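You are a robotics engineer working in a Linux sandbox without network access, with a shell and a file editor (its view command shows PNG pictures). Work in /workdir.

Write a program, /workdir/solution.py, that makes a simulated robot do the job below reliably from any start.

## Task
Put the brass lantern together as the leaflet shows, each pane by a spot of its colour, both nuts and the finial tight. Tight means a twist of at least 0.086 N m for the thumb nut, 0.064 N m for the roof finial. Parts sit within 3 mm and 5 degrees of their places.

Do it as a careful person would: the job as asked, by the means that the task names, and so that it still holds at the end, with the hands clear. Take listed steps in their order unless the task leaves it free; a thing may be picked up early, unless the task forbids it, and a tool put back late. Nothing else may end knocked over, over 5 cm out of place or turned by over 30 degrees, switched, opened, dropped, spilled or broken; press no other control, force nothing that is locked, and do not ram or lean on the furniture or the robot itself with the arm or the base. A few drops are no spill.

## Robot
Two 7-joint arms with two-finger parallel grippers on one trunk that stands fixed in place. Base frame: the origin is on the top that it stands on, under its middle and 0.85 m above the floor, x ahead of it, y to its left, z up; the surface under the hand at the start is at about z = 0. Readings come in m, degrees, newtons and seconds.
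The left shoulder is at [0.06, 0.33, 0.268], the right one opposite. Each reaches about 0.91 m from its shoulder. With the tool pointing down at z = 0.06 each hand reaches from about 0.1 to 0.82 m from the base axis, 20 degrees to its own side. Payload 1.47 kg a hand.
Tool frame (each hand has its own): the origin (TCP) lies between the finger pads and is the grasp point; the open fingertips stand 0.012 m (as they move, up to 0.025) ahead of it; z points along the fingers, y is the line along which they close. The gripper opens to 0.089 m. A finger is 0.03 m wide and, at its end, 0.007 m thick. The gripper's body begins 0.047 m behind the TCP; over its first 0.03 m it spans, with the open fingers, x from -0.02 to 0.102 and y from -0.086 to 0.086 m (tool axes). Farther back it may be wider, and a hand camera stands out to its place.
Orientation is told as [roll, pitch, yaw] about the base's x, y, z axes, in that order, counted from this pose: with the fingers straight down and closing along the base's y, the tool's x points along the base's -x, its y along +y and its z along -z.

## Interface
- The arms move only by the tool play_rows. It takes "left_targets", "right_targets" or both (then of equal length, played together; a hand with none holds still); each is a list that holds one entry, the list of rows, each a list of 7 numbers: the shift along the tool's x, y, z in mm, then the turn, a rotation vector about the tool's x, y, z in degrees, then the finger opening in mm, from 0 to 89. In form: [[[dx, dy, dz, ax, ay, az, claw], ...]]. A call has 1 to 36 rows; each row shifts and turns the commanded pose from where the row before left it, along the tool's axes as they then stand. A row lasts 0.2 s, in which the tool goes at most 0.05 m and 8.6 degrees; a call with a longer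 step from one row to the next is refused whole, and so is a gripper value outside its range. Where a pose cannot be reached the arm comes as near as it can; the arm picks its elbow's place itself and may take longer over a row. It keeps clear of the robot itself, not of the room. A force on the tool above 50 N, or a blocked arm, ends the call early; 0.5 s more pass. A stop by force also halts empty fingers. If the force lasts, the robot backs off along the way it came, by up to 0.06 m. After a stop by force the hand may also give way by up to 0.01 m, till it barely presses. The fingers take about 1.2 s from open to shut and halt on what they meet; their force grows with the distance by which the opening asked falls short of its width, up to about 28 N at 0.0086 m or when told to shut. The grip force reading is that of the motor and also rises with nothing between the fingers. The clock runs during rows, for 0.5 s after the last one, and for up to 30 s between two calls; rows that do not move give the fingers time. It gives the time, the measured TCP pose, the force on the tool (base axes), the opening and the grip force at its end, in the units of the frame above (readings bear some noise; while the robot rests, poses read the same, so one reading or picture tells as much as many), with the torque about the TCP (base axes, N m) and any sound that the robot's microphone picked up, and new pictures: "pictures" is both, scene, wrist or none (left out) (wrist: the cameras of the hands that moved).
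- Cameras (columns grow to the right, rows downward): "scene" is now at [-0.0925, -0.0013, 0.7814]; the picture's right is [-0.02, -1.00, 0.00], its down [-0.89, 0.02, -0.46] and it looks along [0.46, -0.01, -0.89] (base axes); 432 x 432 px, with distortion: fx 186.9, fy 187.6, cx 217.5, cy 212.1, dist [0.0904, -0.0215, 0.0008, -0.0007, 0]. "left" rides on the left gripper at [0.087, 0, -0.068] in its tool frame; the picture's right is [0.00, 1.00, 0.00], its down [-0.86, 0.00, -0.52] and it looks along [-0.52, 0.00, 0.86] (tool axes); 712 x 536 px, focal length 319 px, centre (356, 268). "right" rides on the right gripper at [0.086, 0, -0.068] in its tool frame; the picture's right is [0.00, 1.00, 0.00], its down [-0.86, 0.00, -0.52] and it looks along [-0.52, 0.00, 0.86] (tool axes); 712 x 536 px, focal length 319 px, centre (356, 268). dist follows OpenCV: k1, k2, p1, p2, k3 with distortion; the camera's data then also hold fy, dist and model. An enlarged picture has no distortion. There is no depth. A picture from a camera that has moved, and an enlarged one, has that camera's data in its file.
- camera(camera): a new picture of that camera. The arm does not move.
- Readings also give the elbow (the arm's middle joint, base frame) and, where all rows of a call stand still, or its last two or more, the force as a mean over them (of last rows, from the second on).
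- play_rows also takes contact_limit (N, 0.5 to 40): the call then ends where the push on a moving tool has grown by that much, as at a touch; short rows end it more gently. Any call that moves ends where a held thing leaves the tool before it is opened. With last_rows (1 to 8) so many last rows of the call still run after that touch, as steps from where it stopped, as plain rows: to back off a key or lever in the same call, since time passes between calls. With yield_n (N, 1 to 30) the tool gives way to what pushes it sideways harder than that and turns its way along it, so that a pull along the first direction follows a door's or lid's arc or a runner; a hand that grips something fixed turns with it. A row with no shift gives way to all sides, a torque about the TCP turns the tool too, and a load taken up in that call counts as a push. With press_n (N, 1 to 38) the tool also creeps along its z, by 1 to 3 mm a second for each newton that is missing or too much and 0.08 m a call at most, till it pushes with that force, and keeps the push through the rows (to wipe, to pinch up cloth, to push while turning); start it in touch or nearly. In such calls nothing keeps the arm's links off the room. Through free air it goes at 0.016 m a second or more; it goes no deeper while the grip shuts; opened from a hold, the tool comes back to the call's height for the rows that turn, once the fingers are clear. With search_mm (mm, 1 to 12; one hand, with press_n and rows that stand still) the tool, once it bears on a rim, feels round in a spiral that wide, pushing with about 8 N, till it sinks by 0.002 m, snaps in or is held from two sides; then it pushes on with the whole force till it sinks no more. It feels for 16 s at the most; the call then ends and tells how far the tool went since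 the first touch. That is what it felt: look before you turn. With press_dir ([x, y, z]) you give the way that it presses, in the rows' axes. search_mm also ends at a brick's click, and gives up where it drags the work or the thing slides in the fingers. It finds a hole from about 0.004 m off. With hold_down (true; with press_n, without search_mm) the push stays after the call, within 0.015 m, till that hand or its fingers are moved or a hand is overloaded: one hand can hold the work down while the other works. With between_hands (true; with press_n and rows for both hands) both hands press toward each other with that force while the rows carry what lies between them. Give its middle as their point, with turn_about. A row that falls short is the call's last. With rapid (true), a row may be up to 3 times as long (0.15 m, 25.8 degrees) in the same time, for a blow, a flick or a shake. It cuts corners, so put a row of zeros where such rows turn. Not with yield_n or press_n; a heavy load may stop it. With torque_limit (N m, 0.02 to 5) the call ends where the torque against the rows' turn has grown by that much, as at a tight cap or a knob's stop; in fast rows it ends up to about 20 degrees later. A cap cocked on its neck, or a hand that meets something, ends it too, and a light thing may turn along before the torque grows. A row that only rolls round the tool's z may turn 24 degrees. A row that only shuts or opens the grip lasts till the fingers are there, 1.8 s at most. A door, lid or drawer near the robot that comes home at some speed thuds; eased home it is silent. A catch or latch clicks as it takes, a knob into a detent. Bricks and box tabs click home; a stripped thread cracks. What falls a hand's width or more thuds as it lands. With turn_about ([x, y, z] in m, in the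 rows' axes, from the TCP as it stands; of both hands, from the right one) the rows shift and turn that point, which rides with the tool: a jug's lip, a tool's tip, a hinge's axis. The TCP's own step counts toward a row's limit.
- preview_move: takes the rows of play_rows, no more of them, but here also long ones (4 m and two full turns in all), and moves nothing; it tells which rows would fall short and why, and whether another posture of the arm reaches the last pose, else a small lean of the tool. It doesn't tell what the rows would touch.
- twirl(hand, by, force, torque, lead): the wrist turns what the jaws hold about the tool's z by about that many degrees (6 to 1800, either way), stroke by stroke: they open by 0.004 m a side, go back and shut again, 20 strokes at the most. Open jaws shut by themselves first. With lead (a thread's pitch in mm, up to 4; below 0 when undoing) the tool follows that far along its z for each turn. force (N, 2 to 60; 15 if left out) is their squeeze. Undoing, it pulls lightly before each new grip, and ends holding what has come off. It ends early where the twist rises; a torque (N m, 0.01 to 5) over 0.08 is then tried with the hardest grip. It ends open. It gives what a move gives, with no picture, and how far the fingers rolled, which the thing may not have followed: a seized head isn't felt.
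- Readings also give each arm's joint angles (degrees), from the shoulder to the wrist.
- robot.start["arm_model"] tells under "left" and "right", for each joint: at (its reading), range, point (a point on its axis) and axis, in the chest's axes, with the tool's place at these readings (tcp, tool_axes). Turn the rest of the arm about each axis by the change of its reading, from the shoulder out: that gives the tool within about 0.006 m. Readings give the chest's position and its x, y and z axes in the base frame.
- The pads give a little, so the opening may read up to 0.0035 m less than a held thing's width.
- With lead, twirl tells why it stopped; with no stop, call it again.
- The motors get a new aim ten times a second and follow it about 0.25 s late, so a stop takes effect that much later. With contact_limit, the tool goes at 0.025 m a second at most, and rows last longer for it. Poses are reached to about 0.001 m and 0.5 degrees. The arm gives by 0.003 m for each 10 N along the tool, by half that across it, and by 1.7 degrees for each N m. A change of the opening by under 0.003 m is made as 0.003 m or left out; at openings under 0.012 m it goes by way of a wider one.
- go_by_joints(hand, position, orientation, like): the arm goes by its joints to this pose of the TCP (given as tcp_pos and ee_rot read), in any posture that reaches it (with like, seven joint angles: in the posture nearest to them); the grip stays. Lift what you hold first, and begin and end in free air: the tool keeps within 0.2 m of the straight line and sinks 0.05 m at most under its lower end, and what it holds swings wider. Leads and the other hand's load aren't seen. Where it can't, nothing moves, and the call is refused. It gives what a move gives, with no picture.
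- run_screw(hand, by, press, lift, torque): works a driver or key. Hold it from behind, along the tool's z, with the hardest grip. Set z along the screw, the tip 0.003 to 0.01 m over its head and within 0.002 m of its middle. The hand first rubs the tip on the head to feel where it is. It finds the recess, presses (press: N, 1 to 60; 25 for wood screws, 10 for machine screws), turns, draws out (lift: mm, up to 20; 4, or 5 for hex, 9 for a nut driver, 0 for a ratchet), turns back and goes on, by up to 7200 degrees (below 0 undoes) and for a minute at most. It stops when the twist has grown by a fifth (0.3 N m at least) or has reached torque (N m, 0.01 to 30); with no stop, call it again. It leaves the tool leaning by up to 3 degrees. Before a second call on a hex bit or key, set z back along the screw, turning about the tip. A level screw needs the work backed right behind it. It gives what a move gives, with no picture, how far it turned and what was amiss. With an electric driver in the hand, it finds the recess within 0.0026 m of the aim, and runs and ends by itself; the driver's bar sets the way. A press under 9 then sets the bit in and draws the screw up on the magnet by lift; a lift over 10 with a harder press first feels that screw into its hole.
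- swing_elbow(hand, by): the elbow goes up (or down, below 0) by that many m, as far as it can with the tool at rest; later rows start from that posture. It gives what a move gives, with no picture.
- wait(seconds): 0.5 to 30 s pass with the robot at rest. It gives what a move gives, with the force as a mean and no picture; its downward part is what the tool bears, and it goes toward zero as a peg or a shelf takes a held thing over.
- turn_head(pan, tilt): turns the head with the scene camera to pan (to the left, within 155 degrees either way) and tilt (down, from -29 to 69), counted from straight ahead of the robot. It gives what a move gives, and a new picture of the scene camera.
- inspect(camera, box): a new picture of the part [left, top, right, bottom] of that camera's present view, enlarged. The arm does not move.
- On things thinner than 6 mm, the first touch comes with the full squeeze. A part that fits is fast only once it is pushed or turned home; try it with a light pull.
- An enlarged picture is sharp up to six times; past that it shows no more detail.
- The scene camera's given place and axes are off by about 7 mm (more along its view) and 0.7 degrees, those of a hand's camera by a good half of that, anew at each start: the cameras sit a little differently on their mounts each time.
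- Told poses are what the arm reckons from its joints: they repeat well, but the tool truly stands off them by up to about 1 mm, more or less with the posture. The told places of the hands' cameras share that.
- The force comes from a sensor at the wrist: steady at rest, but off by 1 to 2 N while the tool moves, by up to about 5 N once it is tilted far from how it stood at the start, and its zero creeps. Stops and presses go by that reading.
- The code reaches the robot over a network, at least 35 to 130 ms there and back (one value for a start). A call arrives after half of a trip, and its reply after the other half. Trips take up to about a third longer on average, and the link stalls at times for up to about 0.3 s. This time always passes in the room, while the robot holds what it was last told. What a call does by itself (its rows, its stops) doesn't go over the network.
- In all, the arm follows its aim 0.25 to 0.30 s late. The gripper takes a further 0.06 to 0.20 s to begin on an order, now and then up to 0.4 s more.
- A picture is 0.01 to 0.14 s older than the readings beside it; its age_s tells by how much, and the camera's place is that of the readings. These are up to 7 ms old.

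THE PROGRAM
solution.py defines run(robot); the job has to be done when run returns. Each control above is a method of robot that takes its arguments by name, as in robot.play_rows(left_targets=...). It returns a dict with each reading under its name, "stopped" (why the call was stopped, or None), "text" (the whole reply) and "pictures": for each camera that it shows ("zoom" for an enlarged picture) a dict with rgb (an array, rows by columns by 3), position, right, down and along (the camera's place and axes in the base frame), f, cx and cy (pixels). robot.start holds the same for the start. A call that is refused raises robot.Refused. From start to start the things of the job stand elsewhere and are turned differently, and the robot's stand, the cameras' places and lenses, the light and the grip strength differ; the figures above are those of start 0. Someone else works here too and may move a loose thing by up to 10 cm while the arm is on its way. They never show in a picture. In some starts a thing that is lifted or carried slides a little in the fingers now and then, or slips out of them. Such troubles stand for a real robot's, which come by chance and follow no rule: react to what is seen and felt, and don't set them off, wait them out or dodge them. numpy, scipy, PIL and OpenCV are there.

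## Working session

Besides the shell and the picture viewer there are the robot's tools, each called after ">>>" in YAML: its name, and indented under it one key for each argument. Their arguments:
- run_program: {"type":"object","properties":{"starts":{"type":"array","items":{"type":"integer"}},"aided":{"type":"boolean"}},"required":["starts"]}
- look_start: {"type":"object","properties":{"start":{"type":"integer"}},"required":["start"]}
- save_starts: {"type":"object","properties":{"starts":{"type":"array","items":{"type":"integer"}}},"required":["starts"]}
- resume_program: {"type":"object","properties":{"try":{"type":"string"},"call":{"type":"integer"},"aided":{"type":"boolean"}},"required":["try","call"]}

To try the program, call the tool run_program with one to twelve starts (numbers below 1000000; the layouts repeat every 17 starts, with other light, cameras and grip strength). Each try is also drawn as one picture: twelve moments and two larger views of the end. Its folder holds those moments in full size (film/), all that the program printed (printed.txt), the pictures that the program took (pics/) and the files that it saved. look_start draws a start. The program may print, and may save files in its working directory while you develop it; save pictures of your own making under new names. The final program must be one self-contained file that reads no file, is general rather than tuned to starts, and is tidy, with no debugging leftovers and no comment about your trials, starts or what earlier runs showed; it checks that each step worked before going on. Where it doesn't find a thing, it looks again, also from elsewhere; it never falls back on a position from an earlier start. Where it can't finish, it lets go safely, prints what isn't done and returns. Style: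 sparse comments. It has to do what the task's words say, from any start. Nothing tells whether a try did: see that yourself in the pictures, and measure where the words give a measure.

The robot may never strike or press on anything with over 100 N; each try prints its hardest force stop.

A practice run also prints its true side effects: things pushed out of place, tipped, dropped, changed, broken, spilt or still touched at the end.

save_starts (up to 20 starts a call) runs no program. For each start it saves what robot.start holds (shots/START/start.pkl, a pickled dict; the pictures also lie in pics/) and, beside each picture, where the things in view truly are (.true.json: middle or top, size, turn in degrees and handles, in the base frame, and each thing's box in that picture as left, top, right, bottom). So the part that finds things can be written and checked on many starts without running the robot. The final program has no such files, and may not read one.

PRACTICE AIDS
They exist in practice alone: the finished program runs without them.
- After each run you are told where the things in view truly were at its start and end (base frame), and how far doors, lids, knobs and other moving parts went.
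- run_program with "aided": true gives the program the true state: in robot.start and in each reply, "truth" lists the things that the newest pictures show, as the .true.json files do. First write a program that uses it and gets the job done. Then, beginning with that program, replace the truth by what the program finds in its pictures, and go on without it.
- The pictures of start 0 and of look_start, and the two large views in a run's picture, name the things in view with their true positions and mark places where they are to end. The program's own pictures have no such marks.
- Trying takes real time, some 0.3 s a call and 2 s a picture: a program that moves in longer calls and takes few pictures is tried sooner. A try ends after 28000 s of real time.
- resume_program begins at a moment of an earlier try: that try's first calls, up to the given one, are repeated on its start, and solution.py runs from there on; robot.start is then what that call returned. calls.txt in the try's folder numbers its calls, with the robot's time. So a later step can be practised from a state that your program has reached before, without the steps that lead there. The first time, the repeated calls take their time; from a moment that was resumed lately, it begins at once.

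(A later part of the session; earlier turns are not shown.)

View /workdir/pics/a.png

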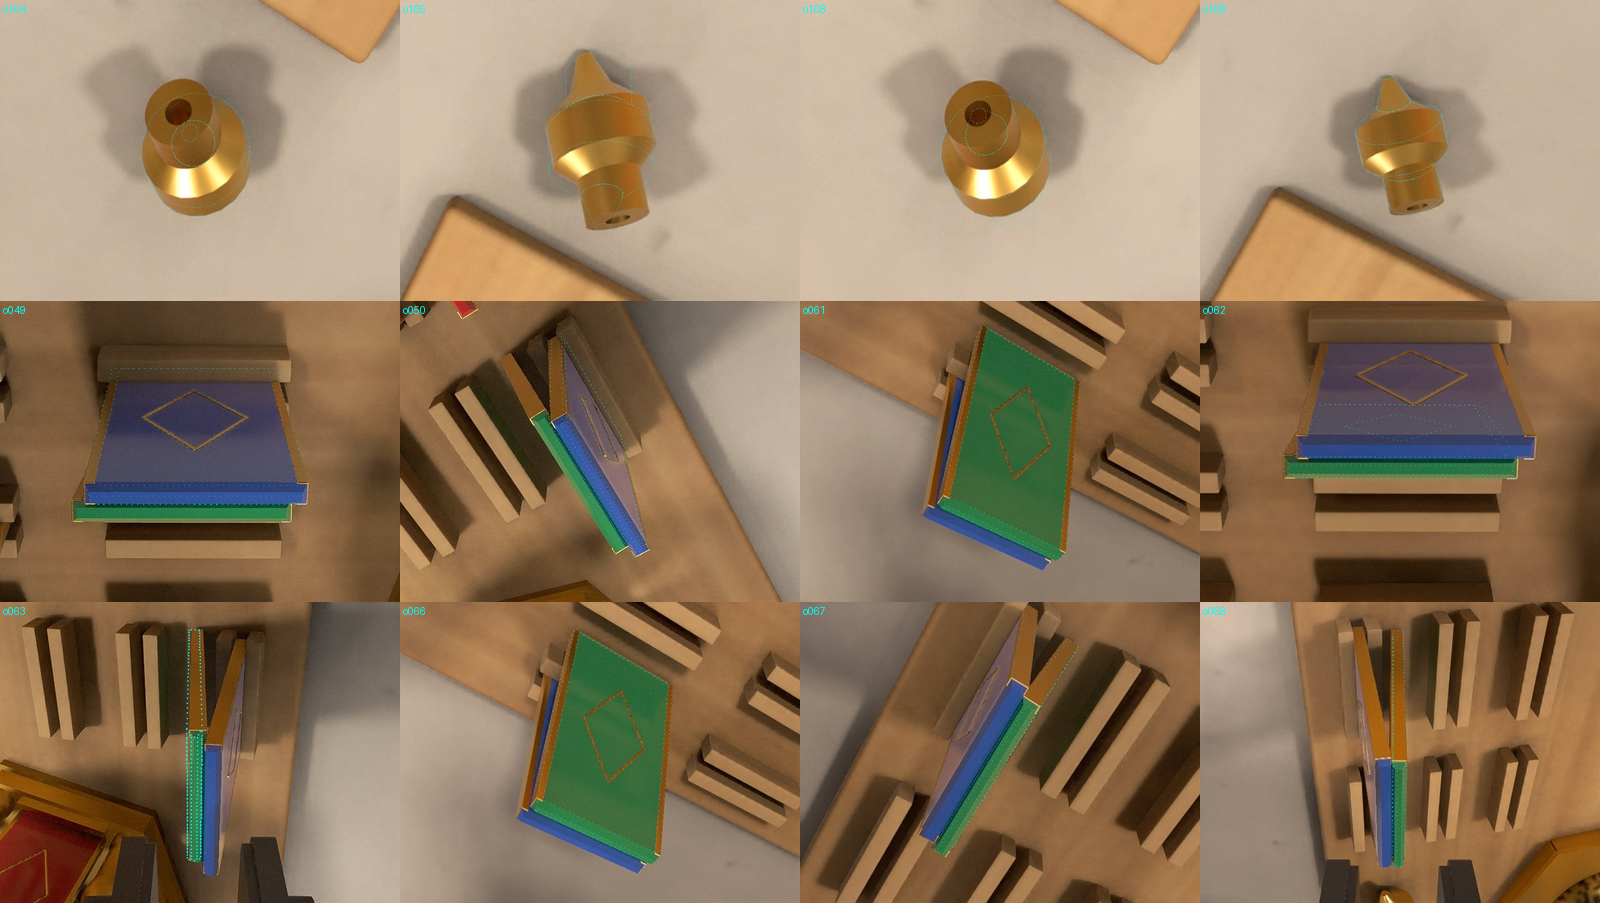

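```bash
cd /workdir/dev; wc -l *.py | tail -40; sed -n 1,420p job.py
```

```text
   797 job.py
    28 kin0.py
    60 lib0.py
    15 mkstates.py
    13 mont.py
   109 parts.py
   287 plan.py
    11 show.py
    10 t_130.py
    16 t_base.py
    11 t_c.py
    12 t_c2.py
    25 t_dbg.py
    42 t_find.py
    16 t_first.py
    13 t_flip.py
    24 t_into.py
    12 t_m2.py
    19 t_marks.py
     9 t_mask.py
    49 t_mc.py
    13 t_nut.py
    11 t_nut2.py
    12 t_nut3.py
    22 t_pane.py
    14 t_pane2.py
    18 t_pane3.py
    13 t_peg.py
    27 t_plan.py
    25 t_prev.py
    26 t_prev2.py
    26 t_prev3.py
    14 t_short.py
    15 t_tilt.py
    37 t_why.py
    21 t_x.py
    16 t_y.py
    10 t_z.py
   312 vis.py
  2894 total
from plan import *

# ---------------------------------------------------------------- the job

OVERVIEW = [136, 0, 576, 331]
LOOKOUTS = [[(.36, .32, 12, 20), (.29, .08, 180, 10)], [(.29, .3, 180, 10), (.36, .1, 0, 20)]]
VIEWPOINTS = (0, 0), (0, .05), (-15, .02), (0, .1), (0, .15)
STEPS = [[CUP], [CANDLE], [COLUMN], [CROWN], PANES.values(), [ROOF], [NUT], [FINIAL]]
HOVER, AHEAD = .02, .47
JIGGLE = [2 * MM * np.sin(np.pi * k / 24) ** .5 * bearing(45 * k) for k in range(1, 25)]
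PATIENCE, MOST_STEPS = 30, 150


class Part:
    def __init__(self, kind):
        self.kind, self.rank, self.moves, self.turned, self.tight = kind, 0, 0, 0, False
        self.pose = self.seat = self.aimed = self.rack = self.last_seen = None
        self.probes = itertools.cycle(probes((2.5, 0)) if kind.flat else probes((1.2, 0), (0, 1.2)))

    @property
    def cloud(self):
        return apply(self.pose, self.kind.shape.cloud)

    def lose(self):
        self.pose, self.last_seen = None, apply(self.pose, self.kind.middle)


class Load:
    """A part in a hand."""

    def __init__(self, arm, part, grasp):
        self.arm, self.part, self.grasp = arm, part, grasp
        self.origin, self.held = shift(*grasp.draw) @ part.pose, inv(grasp.pose)

    @property
    def solid(self):
        return self.part.kind.shape, self.arm.pose @ self.held

    def hand_at(self, pose):
        return pose @ inv(self.held)


def canonical(kind, T):
    """The same placement, with a reversible part's top up and a round part's x axis as high as can be."""
    if kind.reversible and T[2, 2] < 0:
        T = T @ upended(kind)
    return T if kind.symmetry else T @ spin(heading(T[2]))


def probes(*steps):
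    """Offsets (mm) at which to try a place: twice at its middle, then to both sides along each step."""
    return [np.eye(4)] * 2 + [shift(*np.multiply(step, sign * MM)) for step in steps for sign in (1, -1)]


class Job:
    def __init__(self, robot):
        self.arms = [Arm(robot, 'left'), Arm(robot, 'right')]
        self.parts = [Part(kind) for kind in KIT]
        self.base = self.parts[0]
        self.base.seat = np.eye(4)
        self.board, self.busy, self.colours = None, None, None
        self.fixtures, self.shunned, self.intent, self.load = np.zeros((0, 3)), [], None, None
        self.lookouts = itertools.cycle(LOOKOUTS)

    # ---- what is known

    def solids(self, *but):
        return [(p.kind.shape, p.pose) for p in self.parts if p.pose is not None and p not in but]

    def obstacles(self, *but):
        return np.vstack([self.fixtures, *(apply(T, shape.cloud) for shape, T in self.solids(*but))])

    def seated(self, *kinds):
        return [p for p in self.parts if p.seat is not None and (p.kind in kinds or not kinds)]

    def movable(self):
        return [p for p in self.parts if p.pose is not None and p.seat is None and not p.kind.symmetry]

    def move_lantern(self, part, pose):
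        for p in self.seated():
            p.pose = pose @ inv(part.seat) @ p.seat

    # ---- moving about

    def travel(self, arm, T, load=np.zeros((0, 3))):
        """Take the hand, and the load points that ride with it, over everything to T."""
        self.employ(arm)
        body = np.vstack([hand_shape(round(arm.width / MM)).points, (.06, 0, -.3), load])
        ceiling = self.obstacles()[:, 2].max(initial=.13) + .025
        wall = self.board.pose[0, 3] + self.board.half[0] + .09 if self.board else AHEAD

        def extent(P, way):
            along = P[:3, 2] @ way
            return P[:3, 3] @ way + (body[:, 2] * along + np.hypot(*body.T[:2]) * np.sqrt(max(1 - along ** 2, 0))).max()

        def aloft(P):
            return shift(min(wall - extent(P, [1, 0, 0]), 0), 0, max(ceiling + extent(P, -UP), 0)) @ P

        def over(joints):
            return aloft(arm.forward(joints)[0])

        bound = self.intent and self.intent[0] is arm and near(self.intent[1], T, .25, 20)
        joints = arm.solve(T, arm.solve(self.intent[1])) if bound else None
        joints = arm.solve(T) if joints is None else joints
        tops = [] if joints is None else [arm.way_up(T, joints, aloft(T)[2, 3] - less) for less in (0, .015)]
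        if not any(tops):
            raise OutOfReach('the place is out of reach')
        top, joints = next(filter(None, tops))
        higher = arm.solve(aloft(top), joints)
        last = joints if higher is None else higher
        arm.rise(aloft(arm.aim)[2, 3])
        with contextlib.suppress(OutOfReach):
            arm.line(aloft(arm.aim))
        for joints in np.linspace(arm.joints, last, int(np.abs(last - arm.joints)[:6].max() / .6) + 2)[1:]:
            try:
                arm.jump(over(joints), joints)
            except OutOfReach:
                with contextlib.suppress(OutOfReach):
                    arm.line(*map(over, np.linspace(arm.joints, joints, 13)[1:]))
        if not near(arm.pose, over(last), .08, 15):
            raise OutOfReach('the arm finds no way there')
        if not arm.line(top, T, pace=.005, touch=TOUCH):
            raise Setback('something is in the way')

    def employ(self, arm):
        """Get the other arm out of this one's way."""
        if self.busy not in (arm, None):
            self.rest(self.busy)
        self.busy = arm

    def rest(self, arm):
        self.busy = None
        self.travel(arm, arm.rest)
        self.busy = None

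    # ---- looking

    def overview(self):
        views, places = [], next(self.lookouts)
        for arm in self.arms:
            for x, y, yaw, pitch in places:
                self.travel(arm, frame(tool_axes(yaw * arm.side, pitch), (x, y * arm.side, .335)))
                views.append(arm.view(OVERVIEW))
                views[-1].arm = arm
        return views

    def calibrate(self, arm):
        """Work out how the hand's camera sits, from views of the base all round."""
        base, views = self.base, []
        for yaw, height in ((20, .27), (110, .21), (200, .27), (290, .21)):
            R = tool_axes(arm.side * (yaw - 30))
            self.travel(arm, frame(R, np.r_[base.pose[:2, 3], height] - .03 * R[:, 0]))
            views.append(arm.zoom(base.cloud, 2 * MM))
        for reach in (10 * MM, 2 * MM):
            fits = [fit(BASE.shape, base.pose, [view], spread(6, 2), reach, self.solids(base)) for view in views]
            seen = [inv(view.pose) @ f.pose for view, f in zip(views, fits)]

            def misfit(x):
                mount, pose = twist(x[:6]), base.pose @ twist(x[6:])
                points = apply(pose, BASE.shape.cloud)
                sunk = (self.board.level(points) - points[:, 2]).max()
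                return np.concatenate([x[:6] / spread(4, .5), [sunk / (.2 * MM)],
                                       *(untwist(inv(pose) @ view.told @ mount @ T) / spread(.5, .15)
                                         for view, T in zip(views, seen))])
            result = least_squares(misfit, np.zeros(12), x_scale=MM)
            arm.mount, base.pose = twist(result.x[:6]), base.pose @ twist(result.x[6:])
            for view in views:
                view.pose = view.told @ arm.mount
        log('calib', arm.name, result.x[:6] / spread(1, 1), base.pose[:3, 3], [round(f.share, 2) for f in fits], np.abs(result.fun).max())
        if np.abs(result.fun).max() > 6 or min(f.share for f in fits) < .35:
            raise Setback('the base did not stay in place')
        base.pose = sixth(BASE, base.pose, views)

    def zone(self, margin):
        """The cells of the grid in which to look: on the board and round it, but for the robot's feet."""
        feet = [np.linalg.norm(GRID - arm.shoulder[:2], axis=2) > .075 for arm in self.arms]
        return np.all([*feet, self.board.inside(np.dstack([GRID, GRID[..., 0]])) > -margin], axis=0)

    def still_there(self, kind, pose, views, others):
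        """The pose at which these views show a thing, if that is about where it was."""
        T, share, _ = refine(kind, [pose], views, others, self.board.level, 4 * kind.large)
        match = agreement(kind, T, views, [evidence(view, kind.paint, others) for view in views])
        return T if share * match > .2 and near(T @ shift(*kind.middle), pose @ shift(*kind.middle), .01) else None

    def search(self, views):
        """Check everything against these views and look for what is not where it was."""
        log('views', views=views)
        solids = [placed(solid, part.seat) for part in self.seated() for solid in part.kind.shape.solids]
        yaw = heading(self.base.pose[:3, 0])
        lantern = Kind('lantern', solids, [[turn(UP, yaw + a) for a in range(-30, 31, 6)]], symmetry=180)
        for part in self.parts:
            if part.pose is not None and part.seat is None:
                if self.still_there(part.kind, part.pose, views, self.solids(part)) is None:
                    part.lose()
        loose = self.solids(*self.seated())
        T = self.still_there(lantern, self.base.pose, views, loose)
        for _, T in [(lantern, T)] if T is not None else find([lantern], views, self.board, loose, self.zone(.1)):
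            if len(self.seated()) > 1:
                R = turn(UP, heading(T[:3, 0]) - yaw) @ self.base.pose[:3, :3]
                T = frame(R, np.r_[T[:2, 3], self.base.pose[2, 3]])
            if not near(T, self.base.pose, 3 * MM, 2):
                log('lantern moved', T[:3, 3], heading(T[:3, 0]) - yaw)
                self.move_lantern(self.base, T if self.seated(COLUMN) else sixth(BASE, T, views))
        lost = [part for part in self.parts if part.pose is None]
        for kind, T in find([part.kind for part in lost], views, self.board, self.solids(), self.zone(.18)):
            next(p for p in lost if p.kind is kind and p.pose is None).pose = canonical(kind, T)
        log('search', [(p.kind.name, None if p.pose is None else (apply(p.pose, p.kind.middle).round(3).tolist(), round(angle(p.pose[:3, 2], UP)), round(heading(p.pose[:3, 0])))) for p in lost if len(lost) < 9 or p.pose is None or p.pose[2, 2] < .995])

    def look_into_lantern(self, part):
        """See whether a lost part has stayed in the seat that it was last brought to."""
        arm, kind, views = min(self.arms, key=lambda a: abs(a.shoulder[1] - self.base.pose[1, 3])), part.kind, []
        for yaw in (90, 210):
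            R = tool_axes(yaw * arm.side)
            self.travel(arm, frame(R, np.r_[self.base.pose[:2, 3], .26] - .03 * R[:, 0]))
            views.append(self.sight_lantern(arm))
        proud, seat = THREAD * (kind in TORQUES), self.base.pose @ part.aimed
        T, share, _ = fit(kind.shape, seat @ shift(z=proud), views, spread((1, 1, .7 + proud / MM), 1), 3 * MM,
                          self.solids())
        log('into', kind.name, share, [top_shown(kind, seat, view) for view in views], show=(views[0], kind.shape, T))
        if any(top_shown(kind, seat, view) > .8 for view in views) if kind.flat else share > .36:
            part.pose, part.seat = T, part.aimed

    def viewpoints(self, cloud, screens, directions):
        """For each direction, bring a hand to where it sees these points from that side, and yield its arm."""
        middle, planner, options = cloud.mean(0), self.planner(), []
        screens = np.vstack([apply(T, shape.triangles) for shape, T in screens
                             if shape is BASE.shape or np.linalg.norm(T[:3, 3] - middle) < .2])
        for arm, yaw, (pitch, aside) in itertools.product(self.arms, range(0, 360, 30), VIEWPOINTS):
            R = tool_axes(yaw, pitch)
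            T = frame(R, np.r_[middle[:2], planner.height] + aside * unit(R[:, 0] * [1, 1, 0]))
            eye = (T @ arm.camera)[:3, 3]
            cost = planner.hand_cost(T, arm.width, arm.width) + planner.reach(arm, T)[0] + (arm is not self.busy)
            options.append((cost + 10 * (hidden(eye, cloud[::5], screens).mean() + aside), arm, T, unit(eye - middle)))
        for way in directions:
            _, arm, T, _ = min(options, key=lambda o: o[0] + 12 * max(.35 - o[3] @ way, 0))
            self.intent = arm, T
            self.travel(arm, T)
            yield arm

    def look_around(self, part):
        """Look for a lost part from three sides of the place where it was last."""
        cloud = np.vstack([circle(r, 30)[0] for r in (40, 100)]) + part.last_seen * [1, 1, 0]
        ways = [bearing(120 * k + 40 * part.rank) for k in range(3)]
        views = [arm.zoom(cloud) for arm in self.viewpoints(cloud, self.solids(), ways)]
        log('views', views=views)
        for kind, T in find([part.kind], views, self.board, self.solids(), self.zone(.18)):
            part.pose = canonical(kind, T)
        log('around', part.kind.name, part.last_seen, None if part.pose is None else apply(part.pose, part.kind.middle))

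    def take_stock(self):
        self.put_back()
        self.search(self.overview())
        for part in self.parts:
            if part.pose is None and part.aimed is not None:
                self.look_into_lantern(part)
            if part.pose is None and part.last_seen is not None:
                self.look_around(part)

    def get_ready(self):
        for arm in self.arms:
            self.rest(arm)
        views = self.overview()
        self.board = Board(views)
        found = find([BASE], views[1::2], self.board, [], self.zone(.08))
        if not found:
            raise Setback('the base is nowhere to be seen')
        self.base.pose = found[0][1]
        for arm in self.arms[::-1]:
            self.calibrate(arm)
        for view in views:
            view.pose = view.told @ view.arm.mount
        self.board = Board(views)
        self.search(views)
        self.colours = self.spot_colours(views)
        self.fixtures = self.find_fixtures()
        log('board', self.board.pose[:2, 3], self.board.half, self.colours)

    def spot_colours(self, views):
        """The colour of the spot by each side of the base; facing sides share one."""
        votes = np.zeros((3, 3))
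        for k, view in itertools.product(range(6), views):
            points = apply(self.base.pose @ side(k) @ shift(SPOT_CIRCLE), circle(4, 16)[0])
            x, y = view.project(points[view.shows(points)]).round().astype(int).T
            votes[k % 3] += [view.masks[colour][y, x].sum() for colour in COLOURS]
        order = max(itertools.permutations(range(3)), key=lambda order: votes[range(3), order].sum())
        return [COLOURS[i] for i in order] * 2

    def find_fixtures(self):
        """Points of the board's rim, and of the racks, pegs and rails that the parts stand on."""
        corners = self.board.half * [[1, 1], [1, -1], [-1, -1], [-1, 1], [1, 1]]
        rim = np.vstack([np.linspace(a, b, 150) for a, b in zip(corners, corners[1:])])
        points = [apply(self.board.pose, np.c_[rim, np.full(len(rim), BOARD_TOP - 2 * MM)])]
        for part in (part for part in self.parts if part.pose is not None):
            if racked(part.kind, part.pose):
                part.rack = part.pose
                points.append(apply(part.pose, RACK.cloud))
            if part.kind is COLUMN:
                points.append(apply(part.pose, PEG.cloud))
            if part.kind is CROWN:
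                points.append(apply(frame(self.board.pose[:3, :3], part.pose[:3, 3]), RAILS.cloud))
        return np.vstack(points)

    def sight(self, arm, part, views=()):
        """Measure a loose part anew from where the hand is; returns the view."""
        view, others = arm.zoom(part.cloud), self.solids(part)
        T, share, _ = found = refine(part.kind, [part.pose], [view, *views], others, self.board.level, 5)
        if share < .5 and not part.kind.symmetry:
            guesses = [self.board.rest(part.kind, R, part.cloud.mean(0)[:2]) for R in (np.eye(3), *rests([0], 30))]
            T, share, _ = best([found, refine(part.kind, guesses, [view, *views], others, self.board.level)])
        match = agreement(part.kind, T, [view], [evidence(view, part.kind.paint, others)])
        log('sight', part.kind.name, apply(T, part.kind.middle), 'd', apply(T, part.kind.middle) - apply(part.pose, part.kind.middle), 'tilt', angle(T[:3, 2], UP), share, match, show=(view, part.kind.shape, T))
        if share * (1 + match) < .55:
            part.lose()
            raise Setback(f'the {part.kind.name} is not where it was')
        part.pose = T
        return view

    def sight_fitted(self, arm, part, doubt):
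        """Measure a part on the lantern, which may be `doubt` mm to the side; returns how high it stands proud."""
        view, prior = arm.zoom(part.cloud), spread((doubt, doubt, 4), .5)
        T, share, _ = fit(part.kind.shape, part.pose, [view], prior, 5 * MM)
        log('fitted', part.kind.name, (T - part.pose)[:3, 3] / MM, share, part.turned, show=(view, part.kind.shape, T))
        if share < .25:
            raise Setback(f'the {part.kind.name} is not to be seen in its place')
        part.pose = T
        return (T - self.base.pose @ part.seat)[2, 3]

    def sight_lantern(self, arm, blockers=()):
        """Measure the lantern anew by its uppermost large part."""
        anchor = [p for kind in (BASE, CROWN, ROOF) for p in self.seated(kind)][-1]
        view = arm.zoom(anchor.cloud, 2 * MM)

        def measure(step):
            return fit(anchor.kind.shape, anchor.pose @ step, [view], spread((4, 4, 1), (.2, .2, 2)), 5 * MM,
                       [*self.solids(anchor), *blockers])

        T, share, _ = found = measure(np.eye(4))
        if share < .45:
            steps = [shift(x * MM, y * MM) @ spin(a) for x in (-4, 4) for y in (-4, 4) for a in (-6, 0, 6)]
            T, share, _ = best([found, *map(measure, steps)])
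        log('lantern', anchor.kind.name, T[:3, 3], 'd', untwist(inv(anchor.pose) @ T) / spread(1, 1), share, show=(view, anchor.kind.shape, T))
        if share < .35:
            raise Setback('the lantern is not where it was')
        self.move_lantern(anchor, shift(z=(anchor.pose - T)[2, 3] * (anchor.kind is ROOF)) @ T)
        return view

    def sight_hold(self, load):
        """Measure how a part sits in the hand, in which it may have slid; returns whether that could be told."""
        arm, kind, pads = load.arm, load.part.kind, shift(z=.015)
        T, prior = arm.pose @ load.held, spread((2, .7, 2), (3, 3, 2) if kind.large else (.7, 3, .5))
        view = arm.zoom(apply(T, kind.shape.cloud), (14 if kind.flat else 6) * MM)
        if kind.flat and load.grasp.width == kind.width:
            T = fit_marks(kind, T, view, spread((1.3, .01, 5), (.01, 3, .01)))
            load.held = load.held if T is None else inv(arm.pose) @ T
            log('hold', kind.name, untwist(load.held @ load.grasp.pose) / spread(1, 1), int(T is not None), arm.width, show=(view, kind.shape, arm.pose @ load.held))
            return T is not None

        def measure(step):
            start = arm.pose @ pads @ step @ inv(arm.pose @ pads) @ T
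            return fit(kind.shape, start, [view], prior, 3 * MM, pivot=inv(start) @ arm.pose @ pads)

        found = measure(np.eye(4))
        if found.share < .55:
            down, axis = -arm.pose[2, :3], [0, 0, 1] if kind is BASE else [0, 1, 0]
            steps = [frame(turn(axis, a), down * by * MM) for by in (0, 5, 10, 15) for a in (0, -7, 7)]
            found = best([found, *map(measure, steps[1:])])
        log('hold', kind.name, untwist(inv(arm.pose) @ found.pose @ load.grasp.pose) / spread(1, 1), found.share, arm.width, show=(view, kind.shape, found.pose))
        if found.share > .25:
            load.held = inv(arm.pose) @ found.pose
        return found.share > .25

    def sight_stud(self, load, top):
        """The pose at the tip of a threaded rod, measured past the part in the hand."""
        view = load.arm.zoom(apply(top, STUD.points))
        T, share, _ = fit(STUD, top, [view], spread((2, 2, .3), .01), 3 * MM, [load.solid])
        log('stud', (T - top)[:3, 3] / MM, share, show=(view, STUD, T))
        return T if share > .3 else top

    # ---- handling

    def reach(self, arm, part, grasp, views=()):
        """Bring the open fingers round a part."""
        self.employ(arm)
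        arm.fingers(grasp.opening)
        self.intent = arm, (planned := part.pose @ grasp.pose)
        self.travel(arm, planned @ shift(z=-STANDOFF))
        if part.seat is None:
            self.sight(arm, part, views)
        else:
            self.sight_fitted(arm, part, 3)
        if not part.kind.symmetry:
            part.pose = part.pose @ spin(heading((inv(part.pose) @ planned @ inv(grasp.pose))[:3, 0]))
        T = part.pose @ grasp.pose
        if not near(T, planned, .015, 15):
            raise Setback(f'the {part.kind.name} lies otherwise than it seemed')
        arm.line(T @ shift(z=5 * MM - STANDOFF), pace=.01)
        if not arm.line(T, pace=.004, touch=TOUCH) and not near(arm.pose, T, 3 * MM):
            raise Setback(f'the hand met something above the {part.kind.name}')

    def pick(self, arm, part, grasp, views=()):
        self.reach(arm, part, grasp, views)
        arm.fingers(SHUT)
        log('grip', part.kind.name, arm.width, untwist(inv(part.pose @ grasp.pose) @ arm.pose) / spread(1, 1))
        if not max(grasp.width - 5 * MM, .4 * MM) < arm.width < grasp.width + 2.5 * MM:
            self.let_go(arm, max(arm.width, grasp.width))
            raise Setback(f'the fingers missed the {part.kind.name}')
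        self.load, arm.holding, part.aimed = Load(arm, part, grasp), grasp.width, None
        if racked(part.kind, part.pose):
            part.rack = part.pose
        if part is not self.base:
            part.pose = None
        with contextlib.suppress(OutOfReach):
            arm.line(shift(z=LIFT) @ arm.aim, shift(*grasp.draw + LIFT * UP) @ arm.aim, pace=.008)
        return self.load

    def carry(self, load, goal):
        if load.part is self.base:
            level = frame(goal[:3, :3], np.r_[self.base.pose[:2, 3], goal[2, 3]])
            load.arm.line(load.hand_at(level), load.hand_at(goal), pace=.01)
        else:
```

```bash
cd /workdir/dev; sed -n 420,800p job.py
```

```text
        else:
            self.travel(load.arm, load.hand_at(goal), apply(load.held, load.part.kind.shape.points))

    def let_go(self, arm, width):
        self.load = None
        arm.fingers(width + RELEASE)
        with contextlib.suppress(OutOfReach):
            arm.line(arm.aim @ shift(z=-STANDOFF), pace=.01)

    def lower(self, load, goal, entry):
        """Come down onto the goal from `entry` above it, giving way to the side; returns how far short it stopped."""
        arm, T = load.arm, load.hand_at(goal)
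        arm.line(shift(z=entry + 8 * MM) @ T, shift(z=entry + 4 * MM) @ T, pace=.006)
        weight = arm.force
        for _ in range(5):
            arm.line(shift(z=-4 * MM) @ T, pace=.003, touch=TOUCH)
            short, push = arm.pose[2, 3] - T[2, 3], arm.force - weight
            log('lowered', untwist(inv(T) @ arm.pose)[:3] / MM, short / MM, push)
            if short < 2.5 * MM or np.linalg.norm(push[:2]) < max(push[2] / 5, .7) or push[2] > 2 * TOUCH:
                break
            step = shift(*unit(push[:2]) * .6 * MM)
            T = step @ T
            arm.line(step @ arm.aim)
        return short

    def back_up(self, load, goal, entry):
        arm, above = load.arm, load.hand_at(shift(z=entry + HOVER) @ goal)
        arm.line(shift(z=(above - arm.aim)[2, 3]) @ arm.aim, above, pace=.008)

    def set_down(self, load, goal):
        part, self.intent = load.part, (load.arm, goal @ load.grasp.pose)
        self.carry(load, shift(z=.04) @ goal)
        slot = racked(part.kind, goal)
        for offset in probes((0, 2.5), (0, 5)) if slot else probes((2, 0), (0, 2)):
            entry = .03 if not self.sight_hold(load) or slot or part is self.base else 6 * MM
            # A base that stops short has slipped and already leans on the board.
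            if self.lower(load, goal @ offset, entry) < (9 * MM if slot else entry) or part is self.base:
                break
            self.back_up(load, goal, entry)
        else:
            raise Setback(f'there is no room for the {part.kind.name}')
        goal = goal @ offset
        if .8 < goal[2, 2] < .999 and part.kind.lean:
            goal = self.board.rest(part.kind, align(goal[:3, 2], UP) @ goal[:3, :3], goal[:2, 3])
        part.pose = canonical(part.kind, goal)
        self.let_go(load.arm, load.grasp.width)

    def drag(self, part, arm, T, step):
        """Draw a pane over the ground with the fingertips pressed on it."""
        self.employ(arm)
        arm.fingers(SHUT)
        self.intent = arm, T
        self.travel(arm, T @ shift(z=-STANDOFF))
        arm.line(shift(z=6 * MM) @ T, pace=.008, touch=TOUCH)
        if arm.line(shift(z=-8 * MM) @ T, pace=.002, touch=TOUCH / 2) or not near(arm.pose, T, 6 * MM):
            raise Setback(f'the fingers missed the {part.kind.name}')
        arm.rub(np.linspace(0, step[:3, 3], 21)[1:])
        part.pose = shift(*(arm.pose - T)[:2, 3]) @ part.pose
        arm.line(arm.aim @ shift(z=-STANDOFF), pace=.01)

    def aim(self, load, seat, entry):
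        """Bring a part over its seat and measure both."""
        arm, kind = load.arm, load.part.kind
        above = shift(z=entry + HOVER) @ self.base.pose @ seat
        self.intent = arm, self.base.pose @ seat @ load.grasp.pose
        if kind is ROOF:
            aside = shift(*load.hand_at(above)[:3, 0] * -.1) @ above
            self.carry(load, shift(z=.1) @ aside)
            self.sight_lantern(arm, [load.solid])
            arm.line(load.hand_at(aside), load.hand_at(above), pace=.015)
        else:
            self.carry(load, shift(*(above - self.base.pose)[:2, 3] * .5 * kind.flat) @ above)
        load.part.aimed = seat
        if not self.sight_hold(load):
            raise Setback(f'the {kind.name} has shifted in the fingers')
        if kind is not ROOF:
            arm.line(load.hand_at(above), pace=.01)
            self.sight_lantern(arm, [load.solid])

    def insert(self, load, seat, entry):
        """Lower a part into its seat. A pane that is stopped may have turned in the fingers and is taken anew."""
        arm, part = load.arm, load.part
        for offset in itertools.islice(part.probes, 1 if part.kind.flat else 6):
            self.aim(load, seat, entry)
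            goal = self.base.pose @ seat @ offset
            short = self.lower(load, goal, entry)
            if (short > MM or part.kind is ROOF) and short < 7 * MM and not part.kind.flat:
                arm.rub(JIGGLE)
                short = (arm.pose @ load.held - goal)[2, 3]
                log('jiggled', short / MM, (arm.pose @ load.held - goal)[:3, 3] / MM, arm.force)
            if short < (4.5 if part.kind.flat else 1.8) * MM:
                part.pose, part.seat = self.base.pose @ seat, seat
                return self.let_go(arm, load.grasp.width)
            self.back_up(load, self.base.pose @ seat, entry)
        raise Setback(f'the {part.kind.name} does not go in')

    def screw_on(self, load, seat, entry):
        """Feel a nut onto its rod, take it again squarely and tighten it."""
        arm, part = load.arm, load.part
        for _ in range(3):
            self.aim(load, seat, entry)
            top = self.sight_stud(load, self.base.pose @ seat @ shift(z=entry))
            goal, slide = shift(z=THREAD - entry) @ top, entry - THREAD
            short = self.lower(load, goal, slide)
            if short > slide / 3:
                arm.rub(np.zeros((5, 3)))
                short = (arm.pose @ load.held - goal)[2, 3]
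                log('pressed', short / MM)
            if short > slide / 3:
                reply = arm.play([np.zeros(6)] * 5, press_n=6, search_mm=4)
                short = (arm.pose @ load.held - goal)[2, 3] - told(reply, 'sank') * 2 * MM
                log('feel', short / MM, reply.get(f'the {arm.name} tool went since the first touch'))
            if -THREAD < short < slide / 3:
                part.pose, part.seat, self.load = frame(goal[:3, :3], (arm.pose @ load.held)[:3, 3]), seat, None
                arm.fingers(load.grasp.opening)
                arm.line(part.pose @ load.grasp.pose, pace=.002)
                return self.tighten(arm, part)
            self.back_up(load, top, 0)
        raise Setback(f'the {part.kind.name} does not go onto its thread')

    def take_hold(self, part):
        """Bring the open fingers of a hand round a part that is in its seat; returns the arm."""
        choice = self.planner(part).pick(part, top_grasps(part.kind), lambda _: [(0, part.pose)], self.busy)
        if not choice:
            raise Setback(f'there is no way to take the {part.kind.name}')
        self.reach(choice.arm, part, choice.grasp)
        return choice.arm

    def tighten(self, arm, part):
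        """Twirl the nut between the open fingers till it is tight, and see that it is down on its seat."""
        kind = part.kind
        for _ in range(4):
            reply = arm.call('twirl', hand=arm.name, by=900, force=15, torque=TORQUES[kind], lead=PITCH)
            part.turned += reply.get('fingers rolled', 0)
            log('twirl', arm.pose[:3, 3], arm.width, {k: v for k, v in reply.items() if not k.startswith(('left', 'right', 'chest', 'head', 'text', 'pict'))})
            if reply['stopped']:
                break
        part.pose = frame(part.pose[:3, :3], np.r_[arm.pose[:2, 3], (self.base.pose @ part.seat)[2, 3]])
        self.let_go(arm, kind.width + 4 * MM)
        if not told(reply, 'torque asked'):
            raise Setback(f'the {kind.name} is not tight')
        thread_left = THREAD - part.turned / 360 * PITCH * MM
        if self.sight_fitted(arm, part, .7) > (1.2 if thread_left > MM else 2.5) * MM:
            if kind is NUT:
                self.free_roof()
            raise Setback(f'the {kind.name} stopped above its seat')
        part.tight = True

    def free_roof(self):
        """Ease the nuts and shake down a roof that has caught on the rods."""
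        for nut in self.seated(NUT):
            arm, nut.tight = self.take_hold(nut), False
            reply = arm.call('twirl', hand=arm.name, by=-270, force=30, torque=2 * TORQUES[NUT], lead=-PITCH)
            nut.turned -= abs(reply.get('fingers rolled', 0))
            log('ease', arm.pose[:3, 3], arm.width, {k: v for k, v in reply.items() if not k.startswith(('left', 'right', 'chest', 'head', 'text', 'pict'))})
            self.let_go(arm, NUT.width + 4 * MM)
        arm = self.take_hold(*self.seated(ROOF))
        arm.fingers(SHUT)
        log('free', arm.pose[:3, 3], arm.width, arm.force)
        arm.rub(JIGGLE)
        log('freed', arm.pose[:3, 3], arm.width, arm.force)
        self.let_go(arm, ROOF.width)

    # ---- deciding

    def seats(self, kind):
        """The free seats for a kind in the base's frame, each with the height above it at which it is entered."""
        if kind is COLUMN:
            seats = [(corner(k) @ shift(z=FLOOR), (ROD_TOP if k % 3 == 0 else SHORT_ROD_TOP) - FLOOR) for k in range(6)]
        elif kind is NUT:
            seats = [(corner(k) @ shift(z=ROOF_SEAT + ROOF_PLATE), ROD_TOP - ROOF_SEAT - ROOF_PLATE) for k in (0, 3)]
        elif kind.flat:
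            seats = [(side(k) @ shift(PANE_CIRCLE, 0, FLOOR) @ spin(90), ROOF_SEAT - FLOOR)
                     for k in range(6) if self.colours[k] == kind.paint]
        else:
            z, top = {CUP: (FLOOR, FLOOR + 6 * MM), CANDLE: (FLOOR + 3.5 * MM, FLOOR + CUP.height),
                      CROWN: (CROWN_SEAT, ROD_TOP), ROOF: (ROOF_SEAT, ROD_TOP),
                      FINIAL: (ROOF_SEAT + NECK_TOP, ROOF_SEAT + STUD_TOP)}[kind]
            seats = [(shift(z=z), top - z)]
        return [(T, entry) for T, entry in seats if all(apart(T, p.seat)[0] > .01 for p in self.seated(kind))]

    def planner(self, part=None):
        return Planner(self.arms, self.board, self.obstacles(part), self.shunned, part.kind.tip if part else 0)

    def examine(self, part):
        """Close views of both ends of a part that does not stand upright, or of both faces of a pane that does."""
        if part.pose[2, 2] > .98 and not part.kind.flat:
            return []
        across = 1 if part.kind.flat and abs(part.pose[2, 1]) < .7 else 0 if part.pose[2, 2] < -.98 else 2
        views, axis = [], unit(part.pose[:3, across] * [1, 1, 0])
        for arm in self.viewpoints(part.cloud, self.solids(part), (axis, -axis)):
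            views.append(self.sight(arm, part, views))
        part.pose = canonical(part.kind, part.pose)
        return views

    def advance(self, part):
        """Bring a part to its seat, or else into a better position for that."""
        kind, views = part.kind, self.examine(part)
        seats = [(T @ spin(a), entry) for T, entry in self.seats(kind) for a in range(0, 360, kind.symmetry or 15)]
        goals = [(0, self.base.pose @ T) for T, _ in seats]
        choice = part.pose[2, 2] > .7 and self.planner(part).pick(part, top_grasps(kind), lambda _: goals, self.busy)
        if not choice:
            return self.reposition(part, views)
        _, arm, grasp, index, _ = choice
        log('plan seat', kind.name, arm.name, heading(-(part.pose @ grasp.pose)[:3, 0]), heading(-(choice.goal @ grasp.pose)[:3, 0]), 'cost', choice.cost, 'tilt', angle(grasp.pose[:3, 2], -UP))
        (self.screw_on if kind in TORQUES else self.insert)(self.pick(arm, part, grasp, views), *seats[index])

    def round_ways(self, part, planner, reserved):
        """(cost, grasps, goals) for standing a round part in a free place, and for laying it where that can be done."""
        kind = part.kind
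        hands = [frame(tool_axes(yaw), .03 * UP) for yaw in range(0, 360, 90)]
        spots = [(cost + min(planner.access(shift(*point) @ hand, kind.width) for hand in hands), point)
                 for cost, point in planner.spots(part.pose[:3, 3], reserved)]

        def standing(grasp):
            R = np.eye(3) if grasp.slope is None else turn(grasp.pose[:3, 1], -lean_for(kind, grasp.slope))
            R = R @ DOWN if grasp.pose[2, 2] > 0 else R
            return [(cost, shift(*(point - [0, 0, (kind.shape.points @ R[2]).min()])) @ spin(a) @ frame(R))
                    for cost, point in spots for a in range(0, 360, 20)]

        @functools.cache
        def lying():
            hand = shift(.03, 0, kind.height) @ frame(turn([0, 1, 0], -125))
            return [(cost + planner.access(T @ hand, kind.width), T) for cost, point in spots for a in range(0, 360, 30)
                    for T in [self.board.rest(kind, turn(UP, a) @ turn([0, 1, 0], -90), point[:2])]]

        if part.pose[2, 2] > .98:
            yield 0, top_grasps(kind), standing
        grasps, flip = side_grasps(kind, part.pose, self.board), upended(kind) @ spin(180)
        if kind.reversible and part.pose[2, 2] < .98:
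            grasps += [g._replace(pose=flip @ g.pose, roll=-g.roll)
                       for g in side_grasps(kind, part.pose @ flip, self.board)]
        yield 3 * (part.pose[2, 2] > .98), [g for g in grasps if g.slope is not None], standing
        if part.pose[2, 2] < .98:
            yield (9 + 6 * part.moves, grasps + rough_grasps(kind, part.pose, self.board),
                   lambda grasp: [(cost, T @ spin(-grasp.roll)) for cost, T in lying()])

    def pane_ways(self, part, planner):
        """(cost, grasps, goals) for standing a fallen pane in a free rack, and for laying it where that can be done."""
        kind, others = part.kind, cKDTree(np.vstack([apply(T, shape.cloud) for shape, T in self.solids(part)]))
        racks = [frame(align(p.rack[:3, 2], UP) @ p.rack[:3, :3], np.r_[p.rack[:2, 3], BOARD_TOP])
                 for p in self.parts if p.rack is not None]
        racks = [(min(g.cost + planner.access(T @ g.pose, g.width) for g in top_grasps(kind)[::2]), T) for T in racks
                 if others.query(apply(T, kind.shape.cloud))[0].min() > .012 and not near(T, part.pose, .005, 5)]
        standing = [(cost, T @ S) for cost, T in racks for S in pane_turns(kind)]

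        @functools.cache
        def lying():
            grasps = edge_grasps(kind, (30, 45), [84], [3.1]) + face_grasps(kind, (45, 60), 82)
            raising = [(planner.goal(arm, g, standing)[0], arm, g) for g in grasps[::2] for arm in self.arms]
            places = [(cost, self.board.rest(kind, turn(UP, a) @ R, point[:2]))
                      for cost, point in planner.spots(part.pose[:3, 3], (), .056, 6) for a in range(0, 360, 30)
                      for R in (turn([1, 0, 0], 90), turn([0, 1, 0], -90))]
            places = [(cost + min(planner.goal(arm, g, [(more, T)])[0] for more, arm, g in raising), T)
                      for cost, T in places]
            return [(cost, T @ S) for cost, T in places for S in pane_turns(kind)]

        yield 0, pane_grasps(kind) + top_grasps(kind), lambda _: standing
        if not racked(kind, part.pose):
            yield 5 + 6 * part.moves, pane_grasps(kind), lambda _: lying()

    def reposition(self, part, views, reserved=()):
        """Bring a loose part into a better position away from the reserved points, or else move a neighbour."""
        kind, planner, least, choice = part.kind, self.planner(part), np.inf, None
        ways = self.pane_ways(part, planner) if kind.flat else self.round_ways(part, planner, reserved)
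        for extra, grasps, goals in ways if not kind.large and part.moves < 8 else ():
            if least > extra + 3 and (better := planner.pick(part, grasps, goals, self.busy, least - extra)):
                least, choice = better.cost + extra, better
        if choice:
            log('plan move', kind.name, choice.arm.name, choice.grasp.slope, (part.pose @ choice.grasp.pose)[:3, 2], choice.goal[:3, 3], choice.goal[:3, 2], least)
            part.moves += 1
            return self.set_down(self.pick(choice.arm, part, choice.grasp, views), choice.goal)
        if kind.flat and abs(part.pose[2, 1]) > .9 and part.moves < 8 and (way := planner.drag(part)):
            log('plan drag', kind.name, way[0].name, heading(way[1][:3, 0]), way[2][:3, 3])
            part.moves += 1
            return self.drag(part, *way)
        neighbours = [p for p in self.movable() if p.kind is not kind and near(p.pose, part.pose, .13)]
        if neighbours and not reserved:
            nearest = min(neighbours, key=lambda p: apart(p.pose, part.pose)[0])
            surroundings = [circle(r, 0)[0] + part.pose[:3, 3] for r in (50, 100)]
            return self.reposition(nearest, self.examine(nearest), surroundings)
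        raise Setback(f'there is no way to take the {kind.name}')

    def settle_base(self):
        """Move the base, or a part in its way, so that it comes to stand flat in the middle of the board."""
        base, R = self.base, align(self.base.pose[:3, 2], UP) @ self.base.pose[:3, :3]
        fixed = self.obstacles(base, *self.movable())
        fixed, sites = cKDTree(fixed[fixed[:, 2] > BOARD_TOP + MM, :2]), []
        along = apply(inv(self.board.pose), base.pose[:3, 3])[1]
        for x, y in itertools.product((-.02, 0, .02), np.arange(-.15, .15, .005)):
            goal = frame(R, apply(self.board.pose, (x, along + y, BOARD_TOP)))
            swept = np.vstack([circle(r, 0, 36)[0] + point for r in (30, 60, 81)
                               for point in np.linspace(base.pose[:3, 3], goal[:3, 3], 8)[2:]])
            gap, tree = fixed.query(apply(goal, BASE.shape.cloud)[:, :2])[0].min(), cKDTree(swept[:, :2])
            blockers = [p for p in self.movable() if tree.query(p.cloud[:, :2])[0].min() < .012]
            cost = len(blockers) + 3 * max(1 - gap / .04, 0) + abs(y) / .1 + abs(x) / .04
            cost += 20 * (gap < .008) + 10 * (fixed.query(swept[:, :2])[0].min() < 2 * MM)
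            sites.append((cost, goal, swept, blockers))
        _, goal, swept, blockers = min(sites, key=lambda site: site[0])
        if blockers:
            return self.reposition(blockers[0], self.examine(blockers[0]), [swept])
        choice = self.planner(base).pick(base, top_grasps(BASE), lambda _: [(0, goal)], self.busy)
        if not choice:
            base.rank += 1
            raise Setback('there is no way to take the base')
        log('plan base', choice.arm.name, goal[:3, 3])
        self.set_down(self.pick(choice.arm, base, choice.grasp), goal)
        self.sight_lantern(choice.arm)

    def base_unsteady(self):
        pose = self.base.pose
        return len(self.seated()) == 1 and self.base.rank < 2 and (
            self.board.inside(pose[:3, 3]) < .075 or angle(pose[:3, 2], UP) > 2.5)

    def unfinished(self):
        """The parts still to be fitted, in the leaflet's order."""
        def rank(part):
            if part.pose is None:
                return part.seat is None, part.rank, 2
            fallen = part.kind.flat and not racked(part.kind, part.pose)
            return part.seat is None, part.rank, fallen, -part.moves, -min(arm.distance(part.pose) for arm in self.arms)
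        return [part for step in STEPS for part in sorted((p for p in self.parts if p.kind in step), key=rank)
                if part.seat is None or part.kind in TORQUES and not part.tight]

    def put_back(self):
        """Put what is held back where it came from, or else down by touch where the hand is."""
        load = self.load
        with contextlib.suppress(Setback):
            if load and load.arm.holding:
                self.set_down(load, load.origin)
        with contextlib.suppress(Setback):
            if load and load.arm.holding:
                load.arm.line(shift(z=-load.arm.aim[2, 3]) @ load.arm.aim, pace=.005, touch=TOUCH)
        if self.load:
            self.load, load.part.last_seen = None, load.arm.pose[:3, 3]
            load.arm.fingers(load.grasp.opening)

    def assemble(self):
        setbacks, shaken = 0, False
        for _ in range(MOST_STEPS):
            if not self.unfinished() or setbacks > PATIENCE:
                return
            try:
                part, self.intent = self.unfinished()[0], None
                if self.colours is None:
                    self.get_ready()
                elif shaken:
                    self.take_stock()
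                elif self.base_unsteady():
                    self.settle_base()
                elif part.pose is None:
                    raise Setback(f'the {part.kind.name} is nowhere to be seen')
                elif part.seat is None:
                    self.advance(part)
                else:
                    self.tighten(self.take_hold(part), part)
                shaken = False
                log('SAVE')
            except Setback as trouble:
                print(f'setback: {trouble}')
                setbacks, shaken, part.rank = setbacks + 1, True, part.rank + 1
                self.shunned += [self.intent] if self.intent else []

    def withdraw(self):
        """Put down what is still held and take the hands away."""
        for step in (self.put_back, *(functools.partial(self.rest, arm) for arm in self.arms if arm is self.busy)):
            try:
                step()
            except Setback as trouble:
                print(f'setback: {trouble}')


def run(robot):
    job = Job(robot)
    job.assemble()
    job.withdraw()
    left = [part.kind.name for part in job.unfinished()]
    print('not done: ' + ', '.join(left) if left else 'the lantern is together')
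```

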